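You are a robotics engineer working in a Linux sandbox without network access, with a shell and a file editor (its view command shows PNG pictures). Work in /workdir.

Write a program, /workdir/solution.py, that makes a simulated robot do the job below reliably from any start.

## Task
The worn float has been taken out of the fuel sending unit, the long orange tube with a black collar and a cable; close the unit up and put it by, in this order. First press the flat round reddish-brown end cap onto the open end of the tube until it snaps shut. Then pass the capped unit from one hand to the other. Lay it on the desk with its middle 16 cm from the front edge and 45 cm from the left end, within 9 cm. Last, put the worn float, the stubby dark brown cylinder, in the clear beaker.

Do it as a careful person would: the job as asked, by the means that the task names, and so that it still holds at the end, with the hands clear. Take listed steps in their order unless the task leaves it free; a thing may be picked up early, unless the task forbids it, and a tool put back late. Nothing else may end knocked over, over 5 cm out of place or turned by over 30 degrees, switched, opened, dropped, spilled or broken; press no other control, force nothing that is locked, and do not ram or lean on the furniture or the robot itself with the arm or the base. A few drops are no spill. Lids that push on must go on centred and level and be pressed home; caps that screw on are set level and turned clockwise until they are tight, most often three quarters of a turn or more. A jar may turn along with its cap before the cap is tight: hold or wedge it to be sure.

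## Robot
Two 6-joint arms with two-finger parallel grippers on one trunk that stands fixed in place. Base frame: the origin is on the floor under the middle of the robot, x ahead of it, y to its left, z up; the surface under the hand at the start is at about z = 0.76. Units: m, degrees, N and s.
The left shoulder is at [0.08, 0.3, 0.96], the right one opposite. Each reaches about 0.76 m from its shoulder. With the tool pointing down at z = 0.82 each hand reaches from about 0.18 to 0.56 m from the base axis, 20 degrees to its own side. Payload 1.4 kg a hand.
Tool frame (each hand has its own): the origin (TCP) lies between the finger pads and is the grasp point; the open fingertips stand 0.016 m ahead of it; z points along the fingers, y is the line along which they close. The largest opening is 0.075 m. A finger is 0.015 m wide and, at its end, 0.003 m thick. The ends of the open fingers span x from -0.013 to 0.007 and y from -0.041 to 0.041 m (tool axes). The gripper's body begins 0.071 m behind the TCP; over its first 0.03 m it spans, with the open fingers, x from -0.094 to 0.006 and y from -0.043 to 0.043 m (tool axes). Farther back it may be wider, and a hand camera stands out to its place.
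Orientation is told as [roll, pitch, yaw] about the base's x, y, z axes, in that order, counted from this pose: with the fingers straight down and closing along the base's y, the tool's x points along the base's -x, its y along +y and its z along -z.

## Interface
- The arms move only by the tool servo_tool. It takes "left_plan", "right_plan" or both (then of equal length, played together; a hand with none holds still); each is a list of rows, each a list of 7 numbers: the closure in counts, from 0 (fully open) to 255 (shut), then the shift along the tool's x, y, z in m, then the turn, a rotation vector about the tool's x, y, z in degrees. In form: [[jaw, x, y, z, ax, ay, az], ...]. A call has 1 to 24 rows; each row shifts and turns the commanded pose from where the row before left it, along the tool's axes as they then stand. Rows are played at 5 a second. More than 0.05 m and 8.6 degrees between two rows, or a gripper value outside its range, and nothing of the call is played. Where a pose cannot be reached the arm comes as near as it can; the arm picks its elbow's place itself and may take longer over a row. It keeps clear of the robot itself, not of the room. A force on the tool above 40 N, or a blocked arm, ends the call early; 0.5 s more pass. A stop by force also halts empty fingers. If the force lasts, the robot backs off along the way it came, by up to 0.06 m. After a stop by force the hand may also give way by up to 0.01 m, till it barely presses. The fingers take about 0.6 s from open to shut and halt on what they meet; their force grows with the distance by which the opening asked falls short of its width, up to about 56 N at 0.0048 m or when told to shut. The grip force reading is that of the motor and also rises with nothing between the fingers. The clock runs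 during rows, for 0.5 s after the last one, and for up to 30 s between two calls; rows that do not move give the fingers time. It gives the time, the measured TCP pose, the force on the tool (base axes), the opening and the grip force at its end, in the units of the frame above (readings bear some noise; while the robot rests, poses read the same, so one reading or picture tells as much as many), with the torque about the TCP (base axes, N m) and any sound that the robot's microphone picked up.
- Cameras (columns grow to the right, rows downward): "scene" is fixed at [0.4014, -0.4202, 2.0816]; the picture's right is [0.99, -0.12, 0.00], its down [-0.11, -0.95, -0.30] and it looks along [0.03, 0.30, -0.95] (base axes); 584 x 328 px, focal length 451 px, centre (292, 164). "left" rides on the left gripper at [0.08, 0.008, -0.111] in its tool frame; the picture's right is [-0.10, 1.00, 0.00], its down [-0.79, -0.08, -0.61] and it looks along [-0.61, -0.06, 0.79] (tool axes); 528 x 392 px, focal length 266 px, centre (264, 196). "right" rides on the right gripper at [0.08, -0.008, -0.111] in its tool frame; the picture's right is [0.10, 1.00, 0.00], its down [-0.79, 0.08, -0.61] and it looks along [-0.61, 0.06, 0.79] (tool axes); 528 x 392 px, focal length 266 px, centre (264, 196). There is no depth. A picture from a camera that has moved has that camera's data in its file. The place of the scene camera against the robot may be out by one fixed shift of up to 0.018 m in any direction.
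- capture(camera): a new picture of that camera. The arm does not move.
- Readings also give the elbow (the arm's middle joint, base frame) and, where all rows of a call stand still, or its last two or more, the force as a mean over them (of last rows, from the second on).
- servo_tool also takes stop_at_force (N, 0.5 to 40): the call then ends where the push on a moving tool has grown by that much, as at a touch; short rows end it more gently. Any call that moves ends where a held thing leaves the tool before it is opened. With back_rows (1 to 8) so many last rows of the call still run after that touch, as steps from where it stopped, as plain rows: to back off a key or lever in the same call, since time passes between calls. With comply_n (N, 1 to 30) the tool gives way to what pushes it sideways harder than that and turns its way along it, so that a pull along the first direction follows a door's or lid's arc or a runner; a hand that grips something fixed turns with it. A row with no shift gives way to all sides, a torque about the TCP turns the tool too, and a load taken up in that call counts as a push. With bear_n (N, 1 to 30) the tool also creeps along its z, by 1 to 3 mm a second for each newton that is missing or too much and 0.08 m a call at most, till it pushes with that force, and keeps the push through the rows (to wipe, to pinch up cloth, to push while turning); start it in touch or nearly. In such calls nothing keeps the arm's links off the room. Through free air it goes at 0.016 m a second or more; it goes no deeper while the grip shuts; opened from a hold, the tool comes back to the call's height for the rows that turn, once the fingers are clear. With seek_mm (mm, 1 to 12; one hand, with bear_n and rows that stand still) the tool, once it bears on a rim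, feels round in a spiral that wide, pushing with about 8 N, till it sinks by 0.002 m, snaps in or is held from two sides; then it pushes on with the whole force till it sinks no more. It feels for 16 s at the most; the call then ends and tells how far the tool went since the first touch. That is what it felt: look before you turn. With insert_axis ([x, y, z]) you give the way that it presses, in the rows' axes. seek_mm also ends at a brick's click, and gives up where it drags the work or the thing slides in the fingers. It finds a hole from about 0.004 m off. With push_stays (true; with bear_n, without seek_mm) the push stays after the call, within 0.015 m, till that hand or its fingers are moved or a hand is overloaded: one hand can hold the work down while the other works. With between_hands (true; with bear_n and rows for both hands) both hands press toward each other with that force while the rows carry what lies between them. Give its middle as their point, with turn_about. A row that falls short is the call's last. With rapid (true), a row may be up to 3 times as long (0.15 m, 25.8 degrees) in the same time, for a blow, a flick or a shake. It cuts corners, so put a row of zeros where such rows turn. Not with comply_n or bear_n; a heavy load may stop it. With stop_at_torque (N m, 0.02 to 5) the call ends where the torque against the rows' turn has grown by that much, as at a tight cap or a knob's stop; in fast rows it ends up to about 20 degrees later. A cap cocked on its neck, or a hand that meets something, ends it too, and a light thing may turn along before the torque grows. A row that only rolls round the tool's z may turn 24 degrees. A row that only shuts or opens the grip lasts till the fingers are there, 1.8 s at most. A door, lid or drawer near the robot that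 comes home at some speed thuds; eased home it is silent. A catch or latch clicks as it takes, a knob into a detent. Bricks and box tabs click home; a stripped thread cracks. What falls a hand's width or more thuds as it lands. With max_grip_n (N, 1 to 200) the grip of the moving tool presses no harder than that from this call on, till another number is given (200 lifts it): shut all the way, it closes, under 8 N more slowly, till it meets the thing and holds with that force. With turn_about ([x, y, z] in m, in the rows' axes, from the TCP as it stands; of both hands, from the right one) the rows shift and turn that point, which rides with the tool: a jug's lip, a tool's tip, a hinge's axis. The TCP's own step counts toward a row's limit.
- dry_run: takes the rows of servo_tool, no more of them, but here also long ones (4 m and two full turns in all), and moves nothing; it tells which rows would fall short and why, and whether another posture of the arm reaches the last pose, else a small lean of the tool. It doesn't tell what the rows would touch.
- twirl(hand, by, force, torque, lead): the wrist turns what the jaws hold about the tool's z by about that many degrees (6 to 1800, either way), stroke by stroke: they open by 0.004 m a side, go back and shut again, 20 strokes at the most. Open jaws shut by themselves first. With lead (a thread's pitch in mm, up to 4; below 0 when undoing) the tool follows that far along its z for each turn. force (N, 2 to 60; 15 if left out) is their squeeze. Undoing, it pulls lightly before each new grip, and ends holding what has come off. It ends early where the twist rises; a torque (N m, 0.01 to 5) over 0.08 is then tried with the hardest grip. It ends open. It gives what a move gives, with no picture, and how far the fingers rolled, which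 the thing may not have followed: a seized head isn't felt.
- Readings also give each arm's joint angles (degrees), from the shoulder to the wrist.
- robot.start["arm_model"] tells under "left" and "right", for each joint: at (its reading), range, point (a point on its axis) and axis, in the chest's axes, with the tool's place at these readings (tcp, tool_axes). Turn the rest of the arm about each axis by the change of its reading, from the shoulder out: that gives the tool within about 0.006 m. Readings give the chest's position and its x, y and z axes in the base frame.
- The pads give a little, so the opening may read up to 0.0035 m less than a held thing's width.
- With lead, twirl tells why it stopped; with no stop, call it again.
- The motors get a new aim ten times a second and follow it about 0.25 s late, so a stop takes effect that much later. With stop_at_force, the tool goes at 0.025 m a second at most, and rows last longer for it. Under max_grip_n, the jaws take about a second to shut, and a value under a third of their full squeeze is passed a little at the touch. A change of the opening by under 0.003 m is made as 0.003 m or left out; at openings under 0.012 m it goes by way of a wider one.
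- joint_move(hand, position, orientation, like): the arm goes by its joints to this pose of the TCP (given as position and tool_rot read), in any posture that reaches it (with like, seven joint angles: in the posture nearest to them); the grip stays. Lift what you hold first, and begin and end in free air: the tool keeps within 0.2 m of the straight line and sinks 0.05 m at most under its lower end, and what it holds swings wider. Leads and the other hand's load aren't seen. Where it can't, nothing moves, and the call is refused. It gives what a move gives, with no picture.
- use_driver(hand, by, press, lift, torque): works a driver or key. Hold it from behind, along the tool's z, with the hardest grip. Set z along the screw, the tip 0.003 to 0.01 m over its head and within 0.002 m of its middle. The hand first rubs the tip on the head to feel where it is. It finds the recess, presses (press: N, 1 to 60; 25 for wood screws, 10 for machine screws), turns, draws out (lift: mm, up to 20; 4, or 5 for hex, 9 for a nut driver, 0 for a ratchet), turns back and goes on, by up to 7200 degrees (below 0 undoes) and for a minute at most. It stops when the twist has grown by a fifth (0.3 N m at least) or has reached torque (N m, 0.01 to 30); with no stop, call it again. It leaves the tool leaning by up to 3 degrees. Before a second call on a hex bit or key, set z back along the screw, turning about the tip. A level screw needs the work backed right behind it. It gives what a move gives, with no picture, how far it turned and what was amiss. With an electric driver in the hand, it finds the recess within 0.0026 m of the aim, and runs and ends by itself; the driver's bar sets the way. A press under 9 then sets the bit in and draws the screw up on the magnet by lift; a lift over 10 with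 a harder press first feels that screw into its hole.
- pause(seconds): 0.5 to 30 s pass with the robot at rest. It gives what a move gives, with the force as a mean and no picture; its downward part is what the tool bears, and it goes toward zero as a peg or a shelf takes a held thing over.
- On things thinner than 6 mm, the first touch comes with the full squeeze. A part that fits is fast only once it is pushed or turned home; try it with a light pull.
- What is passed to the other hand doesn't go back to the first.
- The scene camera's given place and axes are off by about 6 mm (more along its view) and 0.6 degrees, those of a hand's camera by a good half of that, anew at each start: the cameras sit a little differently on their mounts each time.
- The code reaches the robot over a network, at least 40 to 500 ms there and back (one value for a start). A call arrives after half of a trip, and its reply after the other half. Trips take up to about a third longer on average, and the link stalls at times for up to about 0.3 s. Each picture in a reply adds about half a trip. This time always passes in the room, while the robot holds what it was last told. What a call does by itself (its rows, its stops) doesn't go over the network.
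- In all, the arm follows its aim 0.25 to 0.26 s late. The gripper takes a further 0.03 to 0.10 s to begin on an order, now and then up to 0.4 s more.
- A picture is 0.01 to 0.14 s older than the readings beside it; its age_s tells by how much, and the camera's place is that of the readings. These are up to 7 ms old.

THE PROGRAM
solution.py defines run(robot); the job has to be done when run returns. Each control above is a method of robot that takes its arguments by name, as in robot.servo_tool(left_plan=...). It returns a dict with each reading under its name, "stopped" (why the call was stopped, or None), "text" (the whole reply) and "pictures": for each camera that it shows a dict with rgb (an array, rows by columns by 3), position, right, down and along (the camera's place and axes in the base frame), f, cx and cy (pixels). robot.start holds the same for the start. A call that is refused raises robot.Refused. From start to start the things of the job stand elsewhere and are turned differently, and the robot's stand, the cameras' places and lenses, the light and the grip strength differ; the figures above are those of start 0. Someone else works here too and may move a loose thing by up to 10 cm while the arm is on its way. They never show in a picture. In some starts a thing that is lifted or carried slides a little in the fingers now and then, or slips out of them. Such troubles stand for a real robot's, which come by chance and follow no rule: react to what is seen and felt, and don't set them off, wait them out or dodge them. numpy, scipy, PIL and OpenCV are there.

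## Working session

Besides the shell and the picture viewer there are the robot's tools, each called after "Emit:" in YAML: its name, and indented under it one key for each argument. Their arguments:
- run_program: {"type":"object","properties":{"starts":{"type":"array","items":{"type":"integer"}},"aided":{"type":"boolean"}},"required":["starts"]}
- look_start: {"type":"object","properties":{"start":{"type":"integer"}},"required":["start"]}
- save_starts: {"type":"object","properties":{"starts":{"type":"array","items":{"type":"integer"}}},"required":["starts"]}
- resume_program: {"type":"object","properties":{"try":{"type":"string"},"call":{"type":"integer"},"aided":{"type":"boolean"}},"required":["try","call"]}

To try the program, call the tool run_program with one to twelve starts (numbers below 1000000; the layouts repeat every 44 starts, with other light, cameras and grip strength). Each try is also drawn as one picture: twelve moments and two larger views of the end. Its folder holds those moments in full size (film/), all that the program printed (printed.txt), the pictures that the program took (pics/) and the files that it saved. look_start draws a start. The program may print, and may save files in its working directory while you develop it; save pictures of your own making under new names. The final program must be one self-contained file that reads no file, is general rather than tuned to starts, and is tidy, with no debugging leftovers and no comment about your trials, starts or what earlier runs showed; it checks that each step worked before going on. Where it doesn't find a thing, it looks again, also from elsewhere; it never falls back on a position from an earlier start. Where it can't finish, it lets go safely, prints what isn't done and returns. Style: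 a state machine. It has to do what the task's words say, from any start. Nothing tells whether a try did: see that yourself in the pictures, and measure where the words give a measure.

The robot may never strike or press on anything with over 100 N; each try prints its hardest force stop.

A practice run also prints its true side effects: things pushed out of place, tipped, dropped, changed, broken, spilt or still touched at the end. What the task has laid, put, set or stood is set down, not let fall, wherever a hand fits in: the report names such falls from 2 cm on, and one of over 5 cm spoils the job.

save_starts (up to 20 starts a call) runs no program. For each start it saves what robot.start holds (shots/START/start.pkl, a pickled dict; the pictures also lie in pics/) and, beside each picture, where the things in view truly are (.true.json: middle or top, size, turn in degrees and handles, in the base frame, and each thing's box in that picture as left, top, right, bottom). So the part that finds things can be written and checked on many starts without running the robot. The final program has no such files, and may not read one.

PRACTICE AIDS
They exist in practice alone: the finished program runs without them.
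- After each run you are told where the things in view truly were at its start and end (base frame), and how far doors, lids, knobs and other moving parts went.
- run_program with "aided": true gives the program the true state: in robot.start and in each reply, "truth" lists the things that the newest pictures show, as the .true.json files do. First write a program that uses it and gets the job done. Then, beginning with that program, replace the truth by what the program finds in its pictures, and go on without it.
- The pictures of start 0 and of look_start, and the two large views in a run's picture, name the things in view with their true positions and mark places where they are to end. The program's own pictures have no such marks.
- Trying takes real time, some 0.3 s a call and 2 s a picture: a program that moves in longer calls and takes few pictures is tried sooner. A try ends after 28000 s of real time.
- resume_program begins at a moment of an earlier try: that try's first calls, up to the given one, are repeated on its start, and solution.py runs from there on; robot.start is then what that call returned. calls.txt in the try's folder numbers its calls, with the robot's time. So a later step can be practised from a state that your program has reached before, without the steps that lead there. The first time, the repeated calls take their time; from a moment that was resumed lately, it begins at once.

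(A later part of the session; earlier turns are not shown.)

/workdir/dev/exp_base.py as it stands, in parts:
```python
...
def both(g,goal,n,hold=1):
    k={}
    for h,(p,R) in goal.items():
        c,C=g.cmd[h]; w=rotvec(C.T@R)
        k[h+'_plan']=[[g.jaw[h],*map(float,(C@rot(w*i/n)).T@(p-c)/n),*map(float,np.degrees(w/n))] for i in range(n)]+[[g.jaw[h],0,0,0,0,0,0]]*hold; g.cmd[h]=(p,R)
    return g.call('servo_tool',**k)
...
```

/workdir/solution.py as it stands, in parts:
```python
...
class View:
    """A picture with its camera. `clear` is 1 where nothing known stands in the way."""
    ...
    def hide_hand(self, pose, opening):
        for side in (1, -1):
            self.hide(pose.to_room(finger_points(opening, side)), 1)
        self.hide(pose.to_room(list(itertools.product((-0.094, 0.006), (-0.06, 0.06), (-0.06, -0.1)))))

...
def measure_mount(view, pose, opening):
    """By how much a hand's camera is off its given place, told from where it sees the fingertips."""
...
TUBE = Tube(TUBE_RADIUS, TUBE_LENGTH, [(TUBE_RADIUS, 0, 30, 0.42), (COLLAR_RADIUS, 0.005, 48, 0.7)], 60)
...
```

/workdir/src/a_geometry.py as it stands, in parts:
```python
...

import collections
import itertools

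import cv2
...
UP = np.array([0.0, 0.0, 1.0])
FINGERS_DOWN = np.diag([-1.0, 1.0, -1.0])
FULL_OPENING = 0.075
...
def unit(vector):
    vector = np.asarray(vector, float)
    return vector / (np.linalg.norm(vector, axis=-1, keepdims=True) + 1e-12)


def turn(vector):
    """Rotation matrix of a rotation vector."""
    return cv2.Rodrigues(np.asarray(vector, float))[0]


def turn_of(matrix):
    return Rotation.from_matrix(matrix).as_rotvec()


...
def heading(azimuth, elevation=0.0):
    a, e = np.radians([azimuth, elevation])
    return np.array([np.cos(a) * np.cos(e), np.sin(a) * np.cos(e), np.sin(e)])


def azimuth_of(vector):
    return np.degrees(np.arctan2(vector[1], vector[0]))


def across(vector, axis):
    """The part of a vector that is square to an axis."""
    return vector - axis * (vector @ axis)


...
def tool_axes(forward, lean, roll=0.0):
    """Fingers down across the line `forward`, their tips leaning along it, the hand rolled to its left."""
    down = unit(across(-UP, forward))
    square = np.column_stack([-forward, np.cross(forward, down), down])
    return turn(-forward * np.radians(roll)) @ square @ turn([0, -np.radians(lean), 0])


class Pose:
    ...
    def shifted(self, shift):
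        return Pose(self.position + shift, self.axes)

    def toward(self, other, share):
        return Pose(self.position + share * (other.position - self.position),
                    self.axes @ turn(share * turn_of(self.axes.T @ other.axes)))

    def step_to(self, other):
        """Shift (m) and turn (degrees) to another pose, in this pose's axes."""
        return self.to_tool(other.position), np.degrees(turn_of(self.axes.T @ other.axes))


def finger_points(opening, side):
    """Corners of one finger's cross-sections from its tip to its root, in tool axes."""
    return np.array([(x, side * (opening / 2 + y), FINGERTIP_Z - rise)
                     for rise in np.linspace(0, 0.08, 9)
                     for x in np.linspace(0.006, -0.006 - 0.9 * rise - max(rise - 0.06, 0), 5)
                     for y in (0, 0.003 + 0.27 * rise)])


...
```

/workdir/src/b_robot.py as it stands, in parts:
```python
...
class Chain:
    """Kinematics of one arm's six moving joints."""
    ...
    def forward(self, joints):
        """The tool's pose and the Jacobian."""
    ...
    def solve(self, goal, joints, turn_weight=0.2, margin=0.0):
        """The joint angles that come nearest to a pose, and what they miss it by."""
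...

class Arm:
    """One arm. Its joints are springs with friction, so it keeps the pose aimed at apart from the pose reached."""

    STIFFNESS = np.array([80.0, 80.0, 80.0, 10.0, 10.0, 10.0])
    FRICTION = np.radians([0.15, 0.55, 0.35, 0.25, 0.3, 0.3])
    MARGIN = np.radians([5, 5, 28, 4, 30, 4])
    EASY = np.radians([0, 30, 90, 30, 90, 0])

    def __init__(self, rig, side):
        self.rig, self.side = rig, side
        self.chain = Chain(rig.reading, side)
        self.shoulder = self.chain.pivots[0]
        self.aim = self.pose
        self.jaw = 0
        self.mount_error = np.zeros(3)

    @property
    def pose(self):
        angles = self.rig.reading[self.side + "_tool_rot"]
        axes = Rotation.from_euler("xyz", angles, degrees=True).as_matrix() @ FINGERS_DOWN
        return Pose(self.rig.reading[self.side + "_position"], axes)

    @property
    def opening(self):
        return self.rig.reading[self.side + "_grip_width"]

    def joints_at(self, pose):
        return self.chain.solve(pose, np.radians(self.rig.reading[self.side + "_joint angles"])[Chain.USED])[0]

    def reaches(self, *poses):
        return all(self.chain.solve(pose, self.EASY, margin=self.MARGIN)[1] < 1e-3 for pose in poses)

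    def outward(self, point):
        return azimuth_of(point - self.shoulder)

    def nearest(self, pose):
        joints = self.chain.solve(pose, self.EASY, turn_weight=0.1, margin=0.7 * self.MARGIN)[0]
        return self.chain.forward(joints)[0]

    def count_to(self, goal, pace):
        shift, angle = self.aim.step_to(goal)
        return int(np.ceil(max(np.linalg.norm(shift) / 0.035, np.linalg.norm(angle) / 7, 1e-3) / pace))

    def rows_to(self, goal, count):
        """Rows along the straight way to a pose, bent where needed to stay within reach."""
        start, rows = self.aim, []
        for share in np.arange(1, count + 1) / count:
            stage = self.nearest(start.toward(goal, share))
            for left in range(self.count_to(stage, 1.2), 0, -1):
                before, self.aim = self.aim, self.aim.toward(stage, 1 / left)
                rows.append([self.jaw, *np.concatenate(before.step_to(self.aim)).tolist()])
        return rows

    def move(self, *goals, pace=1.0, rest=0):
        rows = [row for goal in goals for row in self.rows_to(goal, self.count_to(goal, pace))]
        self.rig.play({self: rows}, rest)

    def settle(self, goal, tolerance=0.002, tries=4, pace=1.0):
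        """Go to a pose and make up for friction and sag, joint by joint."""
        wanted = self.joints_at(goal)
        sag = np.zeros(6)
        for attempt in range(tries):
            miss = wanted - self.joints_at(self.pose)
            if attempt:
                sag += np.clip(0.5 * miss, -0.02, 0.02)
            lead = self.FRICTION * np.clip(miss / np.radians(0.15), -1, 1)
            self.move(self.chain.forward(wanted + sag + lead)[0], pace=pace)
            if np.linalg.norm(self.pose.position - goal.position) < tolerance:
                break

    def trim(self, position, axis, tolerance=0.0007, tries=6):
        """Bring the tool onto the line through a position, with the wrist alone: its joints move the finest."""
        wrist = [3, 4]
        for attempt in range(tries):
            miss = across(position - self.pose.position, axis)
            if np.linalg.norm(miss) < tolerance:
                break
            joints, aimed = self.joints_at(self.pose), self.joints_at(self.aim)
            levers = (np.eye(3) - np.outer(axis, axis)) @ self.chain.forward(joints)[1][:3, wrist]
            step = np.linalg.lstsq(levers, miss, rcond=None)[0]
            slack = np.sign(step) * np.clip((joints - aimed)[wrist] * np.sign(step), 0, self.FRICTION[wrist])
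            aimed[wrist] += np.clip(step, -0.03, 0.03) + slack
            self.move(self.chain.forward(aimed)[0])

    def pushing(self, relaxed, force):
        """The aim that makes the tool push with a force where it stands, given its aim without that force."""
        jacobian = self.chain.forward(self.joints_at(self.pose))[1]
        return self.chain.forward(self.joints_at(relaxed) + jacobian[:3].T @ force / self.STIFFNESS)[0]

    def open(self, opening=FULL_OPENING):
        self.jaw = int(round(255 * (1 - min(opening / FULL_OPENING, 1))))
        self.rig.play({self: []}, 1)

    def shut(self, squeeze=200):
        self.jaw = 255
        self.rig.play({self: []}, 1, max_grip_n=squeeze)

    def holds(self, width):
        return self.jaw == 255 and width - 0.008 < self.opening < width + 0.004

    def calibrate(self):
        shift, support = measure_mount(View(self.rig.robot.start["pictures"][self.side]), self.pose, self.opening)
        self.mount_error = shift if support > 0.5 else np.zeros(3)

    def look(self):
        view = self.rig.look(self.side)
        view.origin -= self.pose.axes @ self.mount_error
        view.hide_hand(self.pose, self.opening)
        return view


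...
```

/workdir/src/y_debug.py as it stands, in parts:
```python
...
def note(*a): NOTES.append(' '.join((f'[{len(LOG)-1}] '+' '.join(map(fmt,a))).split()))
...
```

```bash
cd /workdir; python3 - <<'E'
s=open('src/b_robot.py').read()
a=s.index('class Arm:')
s=s[:a]+'''class Arm:
    """One arm. Its joints are springs with friction, so it keeps three poses apart: `aim`, where the tool is meant
    to be; `sent`, the command, which lies beyond that by what a load or a push bends; and `pose`, where it is."""

    STIFFNESS = np.array([80.0, 80.0, 80.0, 10.0, 10.0, 10.0])
    FRICTION = np.radians([0.15, 0.55, 0.35, 0.25, 0.3, 0.3])
    MARGIN = np.radians([5, 5, 28, 4, 30, 4])
    EASY = np.radians([0, 30, 90, 30, 90, 0])

    def __init__(self, rig, side):
        self.rig, self.side = rig, side
        self.chain = Chain(rig.reading, side)
        self.shoulder = self.chain.pivots[0]
        self.aim = self.sent = self.pose
        self.jaw = 0
        self.mount_error = np.zeros(3)
        self.push = np.zeros(3)
        self.weight, self.weight_at = 0.0, np.zeros(3)

    @property
    def pose(self):
        angles = self.rig.reading[self.side + "_tool_rot"]
        axes = Rotation.from_euler("xyz", angles, degrees=True).as_matrix() @ FINGERS_DOWN
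        return Pose(self.rig.reading[self.side + "_position"], axes)

    @property
    def opening(self):
        return self.rig.reading[self.side + "_grip_width"]

    def joints_at(self, pose):
        return self.chain.solve(pose, np.radians(self.rig.reading[self.side + "_joint angles"])[Chain.USED])[0]

    def reaches(self, *poses):
        return all(self.chain.solve(pose, self.EASY, margin=self.MARGIN)[1] < 1e-3 for pose in poses)

    def outward(self, point):
        return azimuth_of(point - self.shoulder)

    def command_for(self, joints):
        pose, jacobian = self.chain.forward(joints)
        wrench = np.r_[self.push + self.weight * UP, np.cross(pose.axes @ self.weight_at, self.weight * UP)]
        return self.chain.forward(joints + jacobian.T @ wrench / self.STIFFNESS)[0]

    def rows_to(self, goal, pace=1.0):
        """Rows along the straight way to a pose, bent where needed to stay within reach."""
        start, count, rows = self.aim, self.aim.steps_to(goal, pace), []
        for share in np.arange(1, count + 1) / count:
            joints = self.chain.solve(start.toward(goal, share), self.EASY, 0.1, 0.7 * self.MARGIN)[0]
            self.aim, stage = self.chain.forward(joints)[0], self.command_for(joints)
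            for left in range(self.sent.steps_to(stage, 1.2 * pace), 0, -1):
                before, self.sent = self.sent, self.sent.toward(stage, 1 / left)
                rows.append([self.jaw, *np.concatenate(before.step_to(self.sent)).tolist()])
        return rows

    def move(self, *goals, pace=1.0, rest=0):
        self.rig.move({self: goals}, pace, rest)

    def restart_here(self):
        """After a move that was cut short the robot's commanded pose is unknown: set it anew."""
        self.aim = self.sent = self.pose
        command = self.command_for(self.joints_at(self.pose))
        angles = Rotation.from_matrix(command.axes @ FINGERS_DOWN).as_euler("xyz", degrees=True)
        with contextlib.suppress(self.rig.robot.Refused):
            self.rig.call("joint_move", hand=self.side, position=command.position.tolist(),
                          orientation=angles.tolist(), like=list(self.rig.reading[self.side + "_joint angles"]))
            self.sent = command

    def settle(self, goal, tolerance=0.002, tries=4, pace=1.0):
        """Go to a pose and make up for friction and sag, joint by joint."""
        wanted = self.joints_at(goal)
        sag = np.zeros(6)
        for attempt in range(tries):
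            miss = wanted - self.joints_at(self.pose)
            if attempt:
                sag += np.clip(0.5 * miss, -0.02, 0.02)
            lead = self.FRICTION * np.clip(miss / np.radians(0.15), -1, 1)
            self.move(self.chain.forward(wanted + sag + lead)[0], pace=pace)
            if np.linalg.norm(self.pose.position - goal.position) < tolerance:
                break

    def trim(self, position, axis, tolerance=0.0008, tries=5):
        """Bring the tool onto the line through a position, with the wrist alone: its joints move the finest."""
        wrist = [3, 4]
        for _ in range(tries):
            miss = across(position - self.pose.position, axis)
            if np.linalg.norm(miss) < tolerance:
                break
            joints, aimed = self.joints_at(self.pose), self.joints_at(self.aim)
            levers = (np.eye(3) - np.outer(axis, axis)) @ self.chain.forward(joints)[1][:3, wrist]
            step = np.linalg.lstsq(levers, miss, rcond=None)[0]
            slack = np.sign(step) * np.clip((joints - aimed)[wrist] * np.sign(step), 0, self.FRICTION[wrist])
            aimed[wrist] += np.clip(step, -0.03, 0.03) + slack
            self.move(self.chain.forward(aimed)[0])

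    def open(self, opening=FULL_OPENING):
        self.jaw, self.weight = int(round(255 * (1 - min(opening / FULL_OPENING, 1)))), 0.0
        self.rig.play({self: []}, 1)

    def shut(self, *squeezes):
        """Close the fingers with each of these forces in turn."""
        self.jaw = 255
        for squeeze in squeezes:
            self.rig.play({self: []}, 1, max_grip_n=squeeze)

    def holds(self, thing):
        return self.jaw == 255 and -0.007 < self.opening - 2 * thing.radius < 0.004

    def calibrate(self):
        shift, support = measure_mount(self.rig.look(self.side), self.pose, self.opening)
        note('mount', shift * 1e3, support)  #D
        if support > 0.5:
            self.mount_error = shift

    def look(self):
        view = self.rig.look(self.side)
        view.origin -= self.pose.axes @ self.mount_error
        view.hide_hand(self.pose, self.opening)
        return view


class Rig:
    """Both arms, the newest readings and what the microphone has heard."""

    def __init__(self, robot):
        self.robot = robot
        self.reading = dict(robot.start)
        self.heard = ""
        self.left, self.right = Arm(self, "left"), Arm(self, "right")

    def call(self, control, **arguments):
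        reply = getattr(self.robot, control)(**arguments)
        self.reading.update(reply)
        self.heard += "".join(line for line in reply["text"].splitlines() if line.startswith("heard"))
        return reply

    def play(self, plans, rest=0, **options):
        """Play rows for one arm or both. Tells whether all of them were played."""
        length = max(map(len, plans.values())) + rest
        plans = {arm: rows + [[arm.jaw, 0, 0, 0, 0, 0, 0]] * (length - len(rows)) for arm, rows in plans.items()}
        for first in range(0, length, 24):
            rows = {arm.side + "_plan": rows[first:first + 24] for arm, rows in plans.items()}
            reply = self.call("servo_tool", **rows, **options)
            if reply["stopped"] or "out of reach" in reply["text"]:
                for arm in plans:
                    arm.push, arm.weight = np.zeros(3), arm.weight * arm.holds(TUBE)
                    arm.restart_here()
                if reply["stopped"]:
                    raise Setback(f"a move was stopped ({reply['stopped']})")
                return False
        return True

    def move(self, ways, pace=1.0, rest=0):
        """Move one arm or both through their lists of poses."""
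        for _ in range(3):
            if self.play({arm: [row for goal in goals for row in arm.rows_to(goal, pace)]
                          for arm, goals in ways.items()}, rest):
                return
        raise Setback("a pose was out of reach")

    def look(self, camera="scene"):
        return View(self.call("capture", camera=camera)["pictures"][camera])


class Setback(Exception):
    """A step did not work."""


'''
open('src/b_robot.py','w').write(s)
s=open('src/a_geometry.py').read()
s=s.replace("import collections\n","import collections\nimport contextlib\n")
s=s.replace('''np.degrees(turn_of(self.axes.T @ other.axes))

''','''np.degrees(turn_of(self.axes.T @ other.axes))

    def steps_to(self, other, pace):
        shift, angle = self.step_to(other)
        return int(np.ceil(max(np.linalg.norm(shift) / 0.035, np.linalg.norm(angle) / 7, 1e-3) / pace))

    def backed_off(self, gap):
        return self.shifted(-gap * self.axes[:, 2])

''',1)
open('src/a_geometry.py','w').write(s)
E
cat > src/x_test.py <<'E'
def run(robot):
    rig=Rig(robot); L,R=rig.left,rig.right
    def dev(t):
        for a in(L,R): s,r=a.sent.step_to(a.pose); note(t,a.side,s*1e3,r,rig.reading['clock'])
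    ways={}
    for arm in (L,R):
        reach = (arm.aim.position - arm.shoulder) * [1, 1, 0]
        unfolded = arm.aim.shifted(max(0.95 - arm.aim.position[2], 0) * UP + unit(reach) * max(0.27 - np.linalg.norm(reach), 0))
        aside = heading(55 * np.sign(arm.shoulder[1]))
        ways[arm] = unfolded, Pose(arm.shoulder * [1, 1, 0] + 0.28 * aside + 0.96 * UP, tool_axes(aside, 0))
    try: rig.move(ways)
    except Setback as e: note(e)
    dev('park'); rig.look()
    R.move(R.aim.shifted([0.05,0.05,0])); dev('moved')
    R.restart_here(); dev('restart')
    R.move(R.aim.shifted([0,0,0.03])); dev('up')
    R.move(R.aim.shifted([0,0,-0.03])); dev('down')
    R.weight=4; R.restart_here(); dev('restart w')
    R.weight=0; R.move(R.aim.shifted([0,0,0.03])); dev('up')
E
cat src/[a-d]_*.py src/x_test.py src/y_debug.py > solution.py
```

```text
(no output)
```

Emit:
run_program:
  starts: [21]
  aided: true

```text
start 21: the program crashed; ended at 13 s after 16 calls; force stops 0; side effects: none; picture: runs/025_start21/film.png
truly, at the start (base frame, m): fuel sending unit middle [0.258, 0.427, 0.794], turned -128.0 degrees; desk front top [0.575, 0.03, 0.76], turned -50.0 degrees; old sender float middle [0.47, 0.257, 0.775], turned 138.0 degrees; lab beaker middle [0.434, 0.085, 0.807], turned 71.0 degrees; sender cable middle [0.357, 0.403, 0.782]; sender end cap middle [0.413, 0.22, 0.765], turned -50.0 degrees; test probe middle [0.53, 0.335, 0.768], turned 148.0 degrees; test probe middle [0.555, 0.345, 0.768], turned 144.0 degrees; keyboard middle [0.483, 0.215, 0.669], turned -49.0 degrees; black lead plug middle [0.577, 0.428, 0.797], turned -30.0 degrees; red lead plug middle [0.612, 0.416, 0.797], turned -30.0 degrees; multimeter dial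 middle [0.616, 0.465, 0.801], turned to 0.0 degrees (shut 0.0, open 135.0); keyboard tray middle [0.565, 0.179, 0.648], slid to 0.0 (shut 0.0, open 0.28); test lead middle [0.609, 0.478, 0.764]; multimeter middle [0.623, 0.478, 0.78], turned -30.0 degrees; test lead middle [0.626, 0.489, 0.766]
truly, at the end (base frame, m): fuel sending unit middle [0.258, 0.427, 0.794], turned -148.0 degrees; desk front top [0.575, 0.03, 0.76], turned -50.0 degrees; old sender float middle [0.47, 0.257, 0.775], turned 138.0 degrees; lab beaker middle [0.434, 0.085, 0.807], turned 71.0 degrees; sender cable middle [0.357, 0.404, 0.782]; sender end cap middle [0.413, 0.22, 0.765], turned -50.0 degrees; test probe middle [0.53, 0.335, 0.768], turned 148.0 degrees; test probe middle [0.555, 0.345, 0.768], turned 144.0 degrees; keyboard middle [0.483, 0.215, 0.669], turned -49.0 degrees; black lead plug middle [0.577, 0.428, 0.797], turned -30.0 degrees; red lead plug middle [0.612, 0.416, 0.797], turned -30.0 degrees; keyboard tray middle [0.565, 0.179, 0.648], slid to 0.0 (shut 0.0, open 0.28); multimeter dial middle [0.616, 0.465, 0.801], turned to 0.0 degrees (shut 0.0, open 135.0); test lead middle [0.609, 0.478, 0.764]; multimeter middle [0.623, 0.478, 0.78], turned -30.0 degrees; test lead middle [0.626, 0.489, 0.766]
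truly, parts that move: multimeter dial turns from 0 (shut) to 135 (open) degrees: 0 at the start, 0 to 0 on the way, 0 at the end; keyboard tray slides from 0 (shut) to 280 (open) mm: 0 at the start, 0 to 0 on the way, 0 at the end
Traceback (most recent call last):
  File "solution.py", line 793, in run
    try: _run(Spy(robot))
         ~~~~^^^^^^^^^^^^
  File "solution.py", line 764, in run
    R.move(R.aim.shifted([0.05,0.05,0])); dev('moved')
    ~~~~~~^^^^^^^^^^^^^^^^^^^^^^^^^^^^^^
  File "solution.py", line 230, in move
    self.rig.move({self: goals}, pace, rest)
    ~~~~~~~~~~~~~^^^^^^^^^^^^^^^^^^^^^^^^^^^
  File "solution.py", line 332, in move
    raise Setback("a pose was out of reach")
<run_path>.Setback: a pose was out of reach
```

```bash
cd /workdir; grep -v " left \[" runs/025_start21/notes.txt | cut -c1-250
```

```text
[1] TEXT ["left hand out of reach, approached as far as the arm can: row 1 (row 1: the arm would meet the robot's body; short by 0.03 m and 2.0 degrees)", "right hand out of reach, approached as far as the arm can: row 1 (row 1: the arm would meet th
[4] TEXT ["left hand out of reach, approached as far as the arm can: row 1 (row 1: the arm would meet the robot's body; short by 0.029 m and 2.0 degrees)", "right hand out of reach, approached as far as the arm can: row 1 (row 1: the arm would meet t
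[7] TEXT ["left hand out of reach, approached as far as the arm can: row 1 (row 1: the arm would meet the robot's body; short by 0.031 m and 2.0 degrees)", "right hand out of reach, approached as far as the arm can: row 1 (row 1: the arm would meet t
[9] a pose was out of reach
[9] park right [0.54 0.151 0.073] [-0.1 0.098 -0.02 ] 7.8
[11] TEXT ["right hand out of reach, approached as far as the arm can: row 1 (row 1: the arm would meet the robot's body; short by 0.027 m and 6.0 degrees)"]
[13] TEXT ["right hand out of reach, approached as far as the arm can: row 1 (row 1: the arm would meet the robot's body; short by 0.027 m and 6.0 degrees)"]
[15] TEXT ["right hand out of reach, approached as far as the arm can: row 1 (row 1: the arm would meet the robot's body; short by 0.027 m and 6.0 degrees)"]
```

```bash
cd /workdir && ls . src dev && cat build.sh && cat src/a_geometry.py src/b_robot.py
```

```text
.:
build.sh
dev
pics
runs
shots
solution.py
src
start0
v

dev:
common.py
crop.py
e1.py
e10.py
e11.py
e12.py
e13.py
e2.py
e3.py
e4.py
e5.py
e6.py
e7.py
e8.py
e9.py
exp_base.py
feat.py
kin.py
lib.py
mont.py
reach.py
show.py
t1.py
t10.py
t2.py
t3.py
t4.py
t5.py
t6.py
t7.py
t8.py
t9.py
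t_hand.py
t_k.py
t_mate.py
t_mate2.py
t_mate3.py
t_size.py
table.py
table2.py
tr.py
v023.py
vis.py

src:
a_geometry.py
b_robot.py
c_vision.py
d_finders.py
e_job.py
x_collect.py
x_test.py
y_debug.py
#!/bin/bash
cd /workdir
if [ "$1" = final ]; then cat src/[a-e]_*.py | grep -v '#D$' > solution.py; else cat src/[a-e]_*.py src/y_debug.py > solution.py; fi
python3 -c "import ast;ast.parse(open('solution.py').read())"
"""Cap the fuel sending unit, pass it to the other hand, lay it by, and put the worn float in the beaker."""

import collections
import contextlib
import itertools

import cv2
import numpy as np
from scipy import ndimage
from scipy.spatial.transform import Rotation

DESK_Z = 0.76
UP = np.array([0.0, 0.0, 1.0])
FINGERS_DOWN = np.diag([-1.0, 1.0, -1.0])
FULL_OPENING = 0.075
FINGERTIP_Z = 0.0143

GOAL_FROM_FRONT, GOAL_FROM_LEFT, GOAL_RADIUS = 0.16, 0.45, 0.09

UNIT_LENGTH = 0.383
TUBE_LENGTH = 0.274
TUBE_RADIUS = 0.0223
BORE_RADIUS = 0.0185
COLLAR_RADIUS = 0.0345


# ---------------------------------------------------------------- geometry

def unit(vector):
    vector = np.asarray(vector, float)
    return vector / (np.linalg.norm(vector, axis=-1, keepdims=True) + 1e-12)


def turn(vector):
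    """Rotation matrix of a rotation vector."""
    return cv2.Rodrigues(np.asarray(vector, float))[0]


def turn_of(matrix):
    return Rotation.from_matrix(matrix).as_rotvec()


def turn_between(a, b):
    normal = np.cross(a, b)
    return turn(unit(normal) * np.arctan2(np.linalg.norm(normal), a @ b))


def heading(azimuth, elevation=0.0):
    a, e = np.radians([azimuth, elevation])
    return np.array([np.cos(a) * np.cos(e), np.sin(a) * np.cos(e), np.sin(e)])


def azimuth_of(vector):
    return np.degrees(np.arctan2(vector[1], vector[0]))


def across(vector, axis):
    """The part of a vector that is square to an axis."""
    return vector - axis * (vector @ axis)


def basis(axis):
    """Two directions square to an axis, and the axis, as rows."""
    first = unit(np.cross(axis, np.eye(3)[np.argmin(np.abs(axis))]))
    return np.array([first, np.cross(axis, first), axis])


def circle(middle, radius, axis=UP, count=16):
    angles = np.linspace(0, 2 * np.pi, count, endpoint=False)
    return np.asarray(middle)[..., None, :] + radius * np.c_[np.cos(angles), np.sin(angles)] @ basis(axis)[:2]


def tool_axes(forward, lean, roll=0.0):
    """Fingers down across the line `forward`, their tips leaning along it, the hand rolled to its left."""
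    down = unit(across(-UP, forward))
    square = np.column_stack([-forward, np.cross(forward, down), down])
    return turn(-forward * np.radians(roll)) @ square @ turn([0, -np.radians(lean), 0])


class Pose:
    def __init__(self, position, axes):
        self.position, self.axes = np.array(position, float), axes

    @classmethod
    def placing(cls, local, point, axes):
        """The pose with these axes that brings a point of the tool to a point of the room."""
        return cls(point - axes @ local, axes)

    def to_room(self, local):
        return self.position + np.asarray(local) @ self.axes.T

    def to_tool(self, points):
        return (points - self.position) @ self.axes

    def shifted(self, shift):
        return Pose(self.position + shift, self.axes)

    def toward(self, other, share):
        return Pose(self.position + share * (other.position - self.position),
                    self.axes @ turn(share * turn_of(self.axes.T @ other.axes)))

    def step_to(self, other):
        """Shift (m) and turn (degrees) to another pose, in this pose's axes."""
        return self.to_tool(other.position), np.degrees(turn_of(self.axes.T @ other.axes))

    def steps_to(self, other, pace):
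        shift, angle = self.step_to(other)
        return int(np.ceil(max(np.linalg.norm(shift) / 0.035, np.linalg.norm(angle) / 7, 1e-3) / pace))

    def backed_off(self, gap):
        return self.shifted(-gap * self.axes[:, 2])


def finger_points(opening, side):
    """Corners of one finger's cross-sections from its tip to its root, in tool axes."""
    return np.array([(x, side * (opening / 2 + y), FINGERTIP_Z - rise)
                     for rise in np.linspace(0, 0.08, 9)
                     for x in np.linspace(0.006, -0.006 - 0.9 * rise - max(rise - 0.06, 0), 5)
                     for y in (0, 0.003 + 0.27 * rise)])


def hand_points(opening):
    """Points on the fingers, rail, motor and camera of a hand, in tool axes."""
    rail = itertools.product(np.linspace(-0.094, 0.006, 6), np.linspace(-0.043, 0.043, 5), [-0.066])
    motor = itertools.product((-0.074, -0.044, -0.014), (-0.03, 0, 0.03), (-0.1, -0.14, -0.18))
    camera = itertools.product((0.03, 0.066, 0.1), (-0.02, 0.02), (-0.098, -0.13))
    return np.vstack([finger_points(opening, 1), finger_points(opening, -1), *rail, *motor, *camera])


# ---------------------------------------------------------------- the robot

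class Chain:
    """Kinematics of one arm's six moving joints."""

    USED = [0, 1, 3, 4, 5, 6]

    def __init__(self, start, side):
        model = start["arm_model"][side]
        chest = Pose(start["chest position"], np.array(start["chest axes"]).T)
        self.rest = np.radians(model["at"])[self.USED]
        self.low, self.high = np.radians(model["range"])[self.USED].T
        self.pivots = chest.to_room(np.array(model["point"])[self.USED])
        self.hinges = unit(np.array(model["axis"])[self.USED] @ chest.axes.T)
        self.tool = Pose(chest.to_room(model["tcp"]), turn(turn_of(chest.axes @ np.array(model["tool_axes"]).T)))

    def forward(self, joints):
        """The tool's pose and the Jacobian."""
        axes, shift, pivots, hinges = np.eye(3), np.zeros(3), [], []
        for pivot, hinge, angle in zip(self.pivots, self.hinges, joints - self.rest):
            pivots.append(axes @ pivot + shift)
            hinges.append(axes @ hinge)
            axes = axes @ turn(hinge * angle)
            shift = pivots[-1] - axes @ pivot
        pose = Pose(axes @ self.tool.position + shift, axes @ self.tool.axes)
        return pose, np.vstack([np.cross(hinges, pose.position - pivots).T, np.transpose(hinges)])

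    def solve(self, goal, joints, turn_weight=0.2, margin=0.0):
        """The joint angles that come nearest to a pose, and what they miss it by."""
        weights = np.repeat([1, turn_weight], 3)
        for _ in range(40):
            pose, jacobian = self.forward(joints)
            miss = weights * np.r_[goal.position - pose.position, turn_of(goal.axes @ pose.axes.T)]
            if np.linalg.norm(miss) < 1e-5:
                break
            jacobian = jacobian * weights[:, None]
            pull = jacobian.T @ miss
            jacobian[:, np.where(pull > 0, joints >= self.high - margin, joints <= self.low + margin)] = 0
            step = np.linalg.solve(jacobian.T @ jacobian + 1e-5 * np.eye(6), jacobian.T @ miss)
            if np.abs(step).max() < 1e-5:
                break
            joints = np.clip(joints + step * min(1, 0.4 / np.abs(step).max()), self.low + margin, self.high - margin)
        return joints, np.linalg.norm(miss)


class Arm:
    """One arm. Its joints are springs with friction, so it keeps three poses apart: `aim`, where the tool is meant
    to be; `sent`, the command, which lies beyond that by what a load or a push bends; and `pose`, where it is."""

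    STIFFNESS = np.array([80.0, 80.0, 80.0, 10.0, 10.0, 10.0])
    FRICTION = np.radians([0.15, 0.55, 0.35, 0.25, 0.3, 0.3])
    MARGIN = np.radians([5, 5, 28, 4, 30, 4])
    EASY = np.radians([0, 30, 90, 30, 90, 0])

    def __init__(self, rig, side):
        self.rig, self.side = rig, side
        self.chain = Chain(rig.reading, side)
        self.shoulder = self.chain.pivots[0]
        self.aim = self.sent = self.pose
        self.jaw = 0
        self.mount_error = np.zeros(3)
        self.push = np.zeros(3)
        self.weight, self.weight_at = 0.0, np.zeros(3)

    @property
    def pose(self):
        angles = self.rig.reading[self.side + "_tool_rot"]
        axes = Rotation.from_euler("xyz", angles, degrees=True).as_matrix() @ FINGERS_DOWN
        return Pose(self.rig.reading[self.side + "_position"], axes)

    @property
    def opening(self):
        return self.rig.reading[self.side + "_grip_width"]

    def joints_at(self, pose):
        return self.chain.solve(pose, np.radians(self.rig.reading[self.side + "_joint angles"])[Chain.USED])[0]

    def reaches(self, *poses):
        return all(self.chain.solve(pose, self.EASY, margin=self.MARGIN)[1] < 1e-3 for pose in poses)

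    def outward(self, point):
        return azimuth_of(point - self.shoulder)

    def command_for(self, joints):
        pose, jacobian = self.chain.forward(joints)
        wrench = np.r_[self.push + self.weight * UP, np.cross(pose.axes @ self.weight_at, self.weight * UP)]
        return self.chain.forward(joints + jacobian.T @ wrench / self.STIFFNESS)[0]

    def rows_to(self, goal, pace=1.0):
        """Rows along the straight way to a pose, bent where needed to stay within reach."""
        start, count, rows = self.aim, self.aim.steps_to(goal, pace), []
        for share in np.arange(1, count + 1) / count:
            joints = self.chain.solve(start.toward(goal, share), self.EASY, 0.1, 0.7 * self.MARGIN)[0]
            self.aim, stage = self.chain.forward(joints)[0], self.command_for(joints)
            for left in range(self.sent.steps_to(stage, 1.2 * pace), 0, -1):
                before, self.sent = self.sent, self.sent.toward(stage, 1 / left)
                rows.append([self.jaw, *np.concatenate(before.step_to(self.sent)).tolist()])
        return rows

    def move(self, *goals, pace=1.0, rest=0):
        self.rig.move({self: goals}, pace, rest)

    def restart_here(self):
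        """After a move that was cut short the robot's commanded pose is unknown: set it anew."""
        self.aim = self.sent = self.pose
        command = self.command_for(self.joints_at(self.pose))
        angles = Rotation.from_matrix(command.axes @ FINGERS_DOWN).as_euler("xyz", degrees=True)
        with contextlib.suppress(self.rig.robot.Refused):
            self.rig.call("joint_move", hand=self.side, position=command.position.tolist(),
                          orientation=angles.tolist(), like=list(self.rig.reading[self.side + "_joint angles"]))
            self.sent = command

    def settle(self, goal, tolerance=0.002, tries=4, pace=1.0):
        """Go to a pose and make up for friction and sag, joint by joint."""
        wanted = self.joints_at(goal)
        sag = np.zeros(6)
        for attempt in range(tries):
            miss = wanted - self.joints_at(self.pose)
            if attempt:
                sag += np.clip(0.5 * miss, -0.02, 0.02)
            lead = self.FRICTION * np.clip(miss / np.radians(0.15), -1, 1)
            self.move(self.chain.forward(wanted + sag + lead)[0], pace=pace)
            if np.linalg.norm(self.pose.position - goal.position) < tolerance:
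                break

    def trim(self, position, axis, tolerance=0.0008, tries=5):
        """Bring the tool onto the line through a position, with the wrist alone: its joints move the finest."""
        wrist = [3, 4]
        for _ in range(tries):
            miss = across(position - self.pose.position, axis)
            if np.linalg.norm(miss) < tolerance:
                break
            joints, aimed = self.joints_at(self.pose), self.joints_at(self.aim)
            levers = (np.eye(3) - np.outer(axis, axis)) @ self.chain.forward(joints)[1][:3, wrist]
            step = np.linalg.lstsq(levers, miss, rcond=None)[0]
            slack = np.sign(step) * np.clip((joints - aimed)[wrist] * np.sign(step), 0, self.FRICTION[wrist])
            aimed[wrist] += np.clip(step, -0.03, 0.03) + slack
            self.move(self.chain.forward(aimed)[0])

    def open(self, opening=FULL_OPENING):
        self.jaw, self.weight = int(round(255 * (1 - min(opening / FULL_OPENING, 1)))), 0.0
        self.rig.play({self: []}, 1)

    def shut(self, *squeezes):
        """Close the fingers with each of these forces in turn."""
        self.jaw = 255
        for squeeze in squeezes:
            self.rig.play({self: []}, 1, max_grip_n=squeeze)

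    def holds(self, thing):
        return self.jaw == 255 and -0.007 < self.opening - 2 * thing.radius < 0.004

    def calibrate(self):
        shift, support = measure_mount(self.rig.look(self.side), self.pose, self.opening)
        note('mount', shift * 1e3, support)  #D
        if support > 0.5:
            self.mount_error = shift

    def look(self):
        view = self.rig.look(self.side)
        view.origin -= self.pose.axes @ self.mount_error
        view.hide_hand(self.pose, self.opening)
        return view


class Rig:
    """Both arms, the newest readings and what the microphone has heard."""

    def __init__(self, robot):
        self.robot = robot
        self.reading = dict(robot.start)
        self.heard = ""
        self.left, self.right = Arm(self, "left"), Arm(self, "right")

    def call(self, control, **arguments):
        reply = getattr(self.robot, control)(**arguments)
        self.reading.update(reply)
        self.heard += "".join(line for line in reply["text"].splitlines() if line.startswith("heard"))
        return reply

    def play(self, plans, rest=0, **options):
        """Play rows for one arm or both. Tells whether all of them were played."""
        length = max(map(len, plans.values())) + rest
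        plans = {arm: rows + [[arm.jaw, 0, 0, 0, 0, 0, 0]] * (length - len(rows)) for arm, rows in plans.items()}
        for first in range(0, length, 24):
            rows = {arm.side + "_plan": rows[first:first + 24] for arm, rows in plans.items()}
            reply = self.call("servo_tool", **rows, **options)
            if reply["stopped"] or "out of reach" in reply["text"]:
                for arm in plans:
                    arm.push, arm.weight = np.zeros(3), arm.weight * arm.holds(TUBE)
                    arm.restart_here()
                if reply["stopped"]:
                    raise Setback(f"a move was stopped ({reply['stopped']})")
                return False
        return True

    def move(self, ways, pace=1.0, rest=0):
        """Move one arm or both through their lists of poses."""
        for _ in range(3):
            if self.play({arm: [row for goal in goals for row in arm.rows_to(goal, pace)]
                          for arm, goals in ways.items()}, rest):
                return
        raise Setback("a pose was out of reach")

    def look(self, camera="scene"):
        return View(self.call("capture", camera=camera)["pictures"][camera])


class Setback(Exception):
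    """A step did not work."""
```

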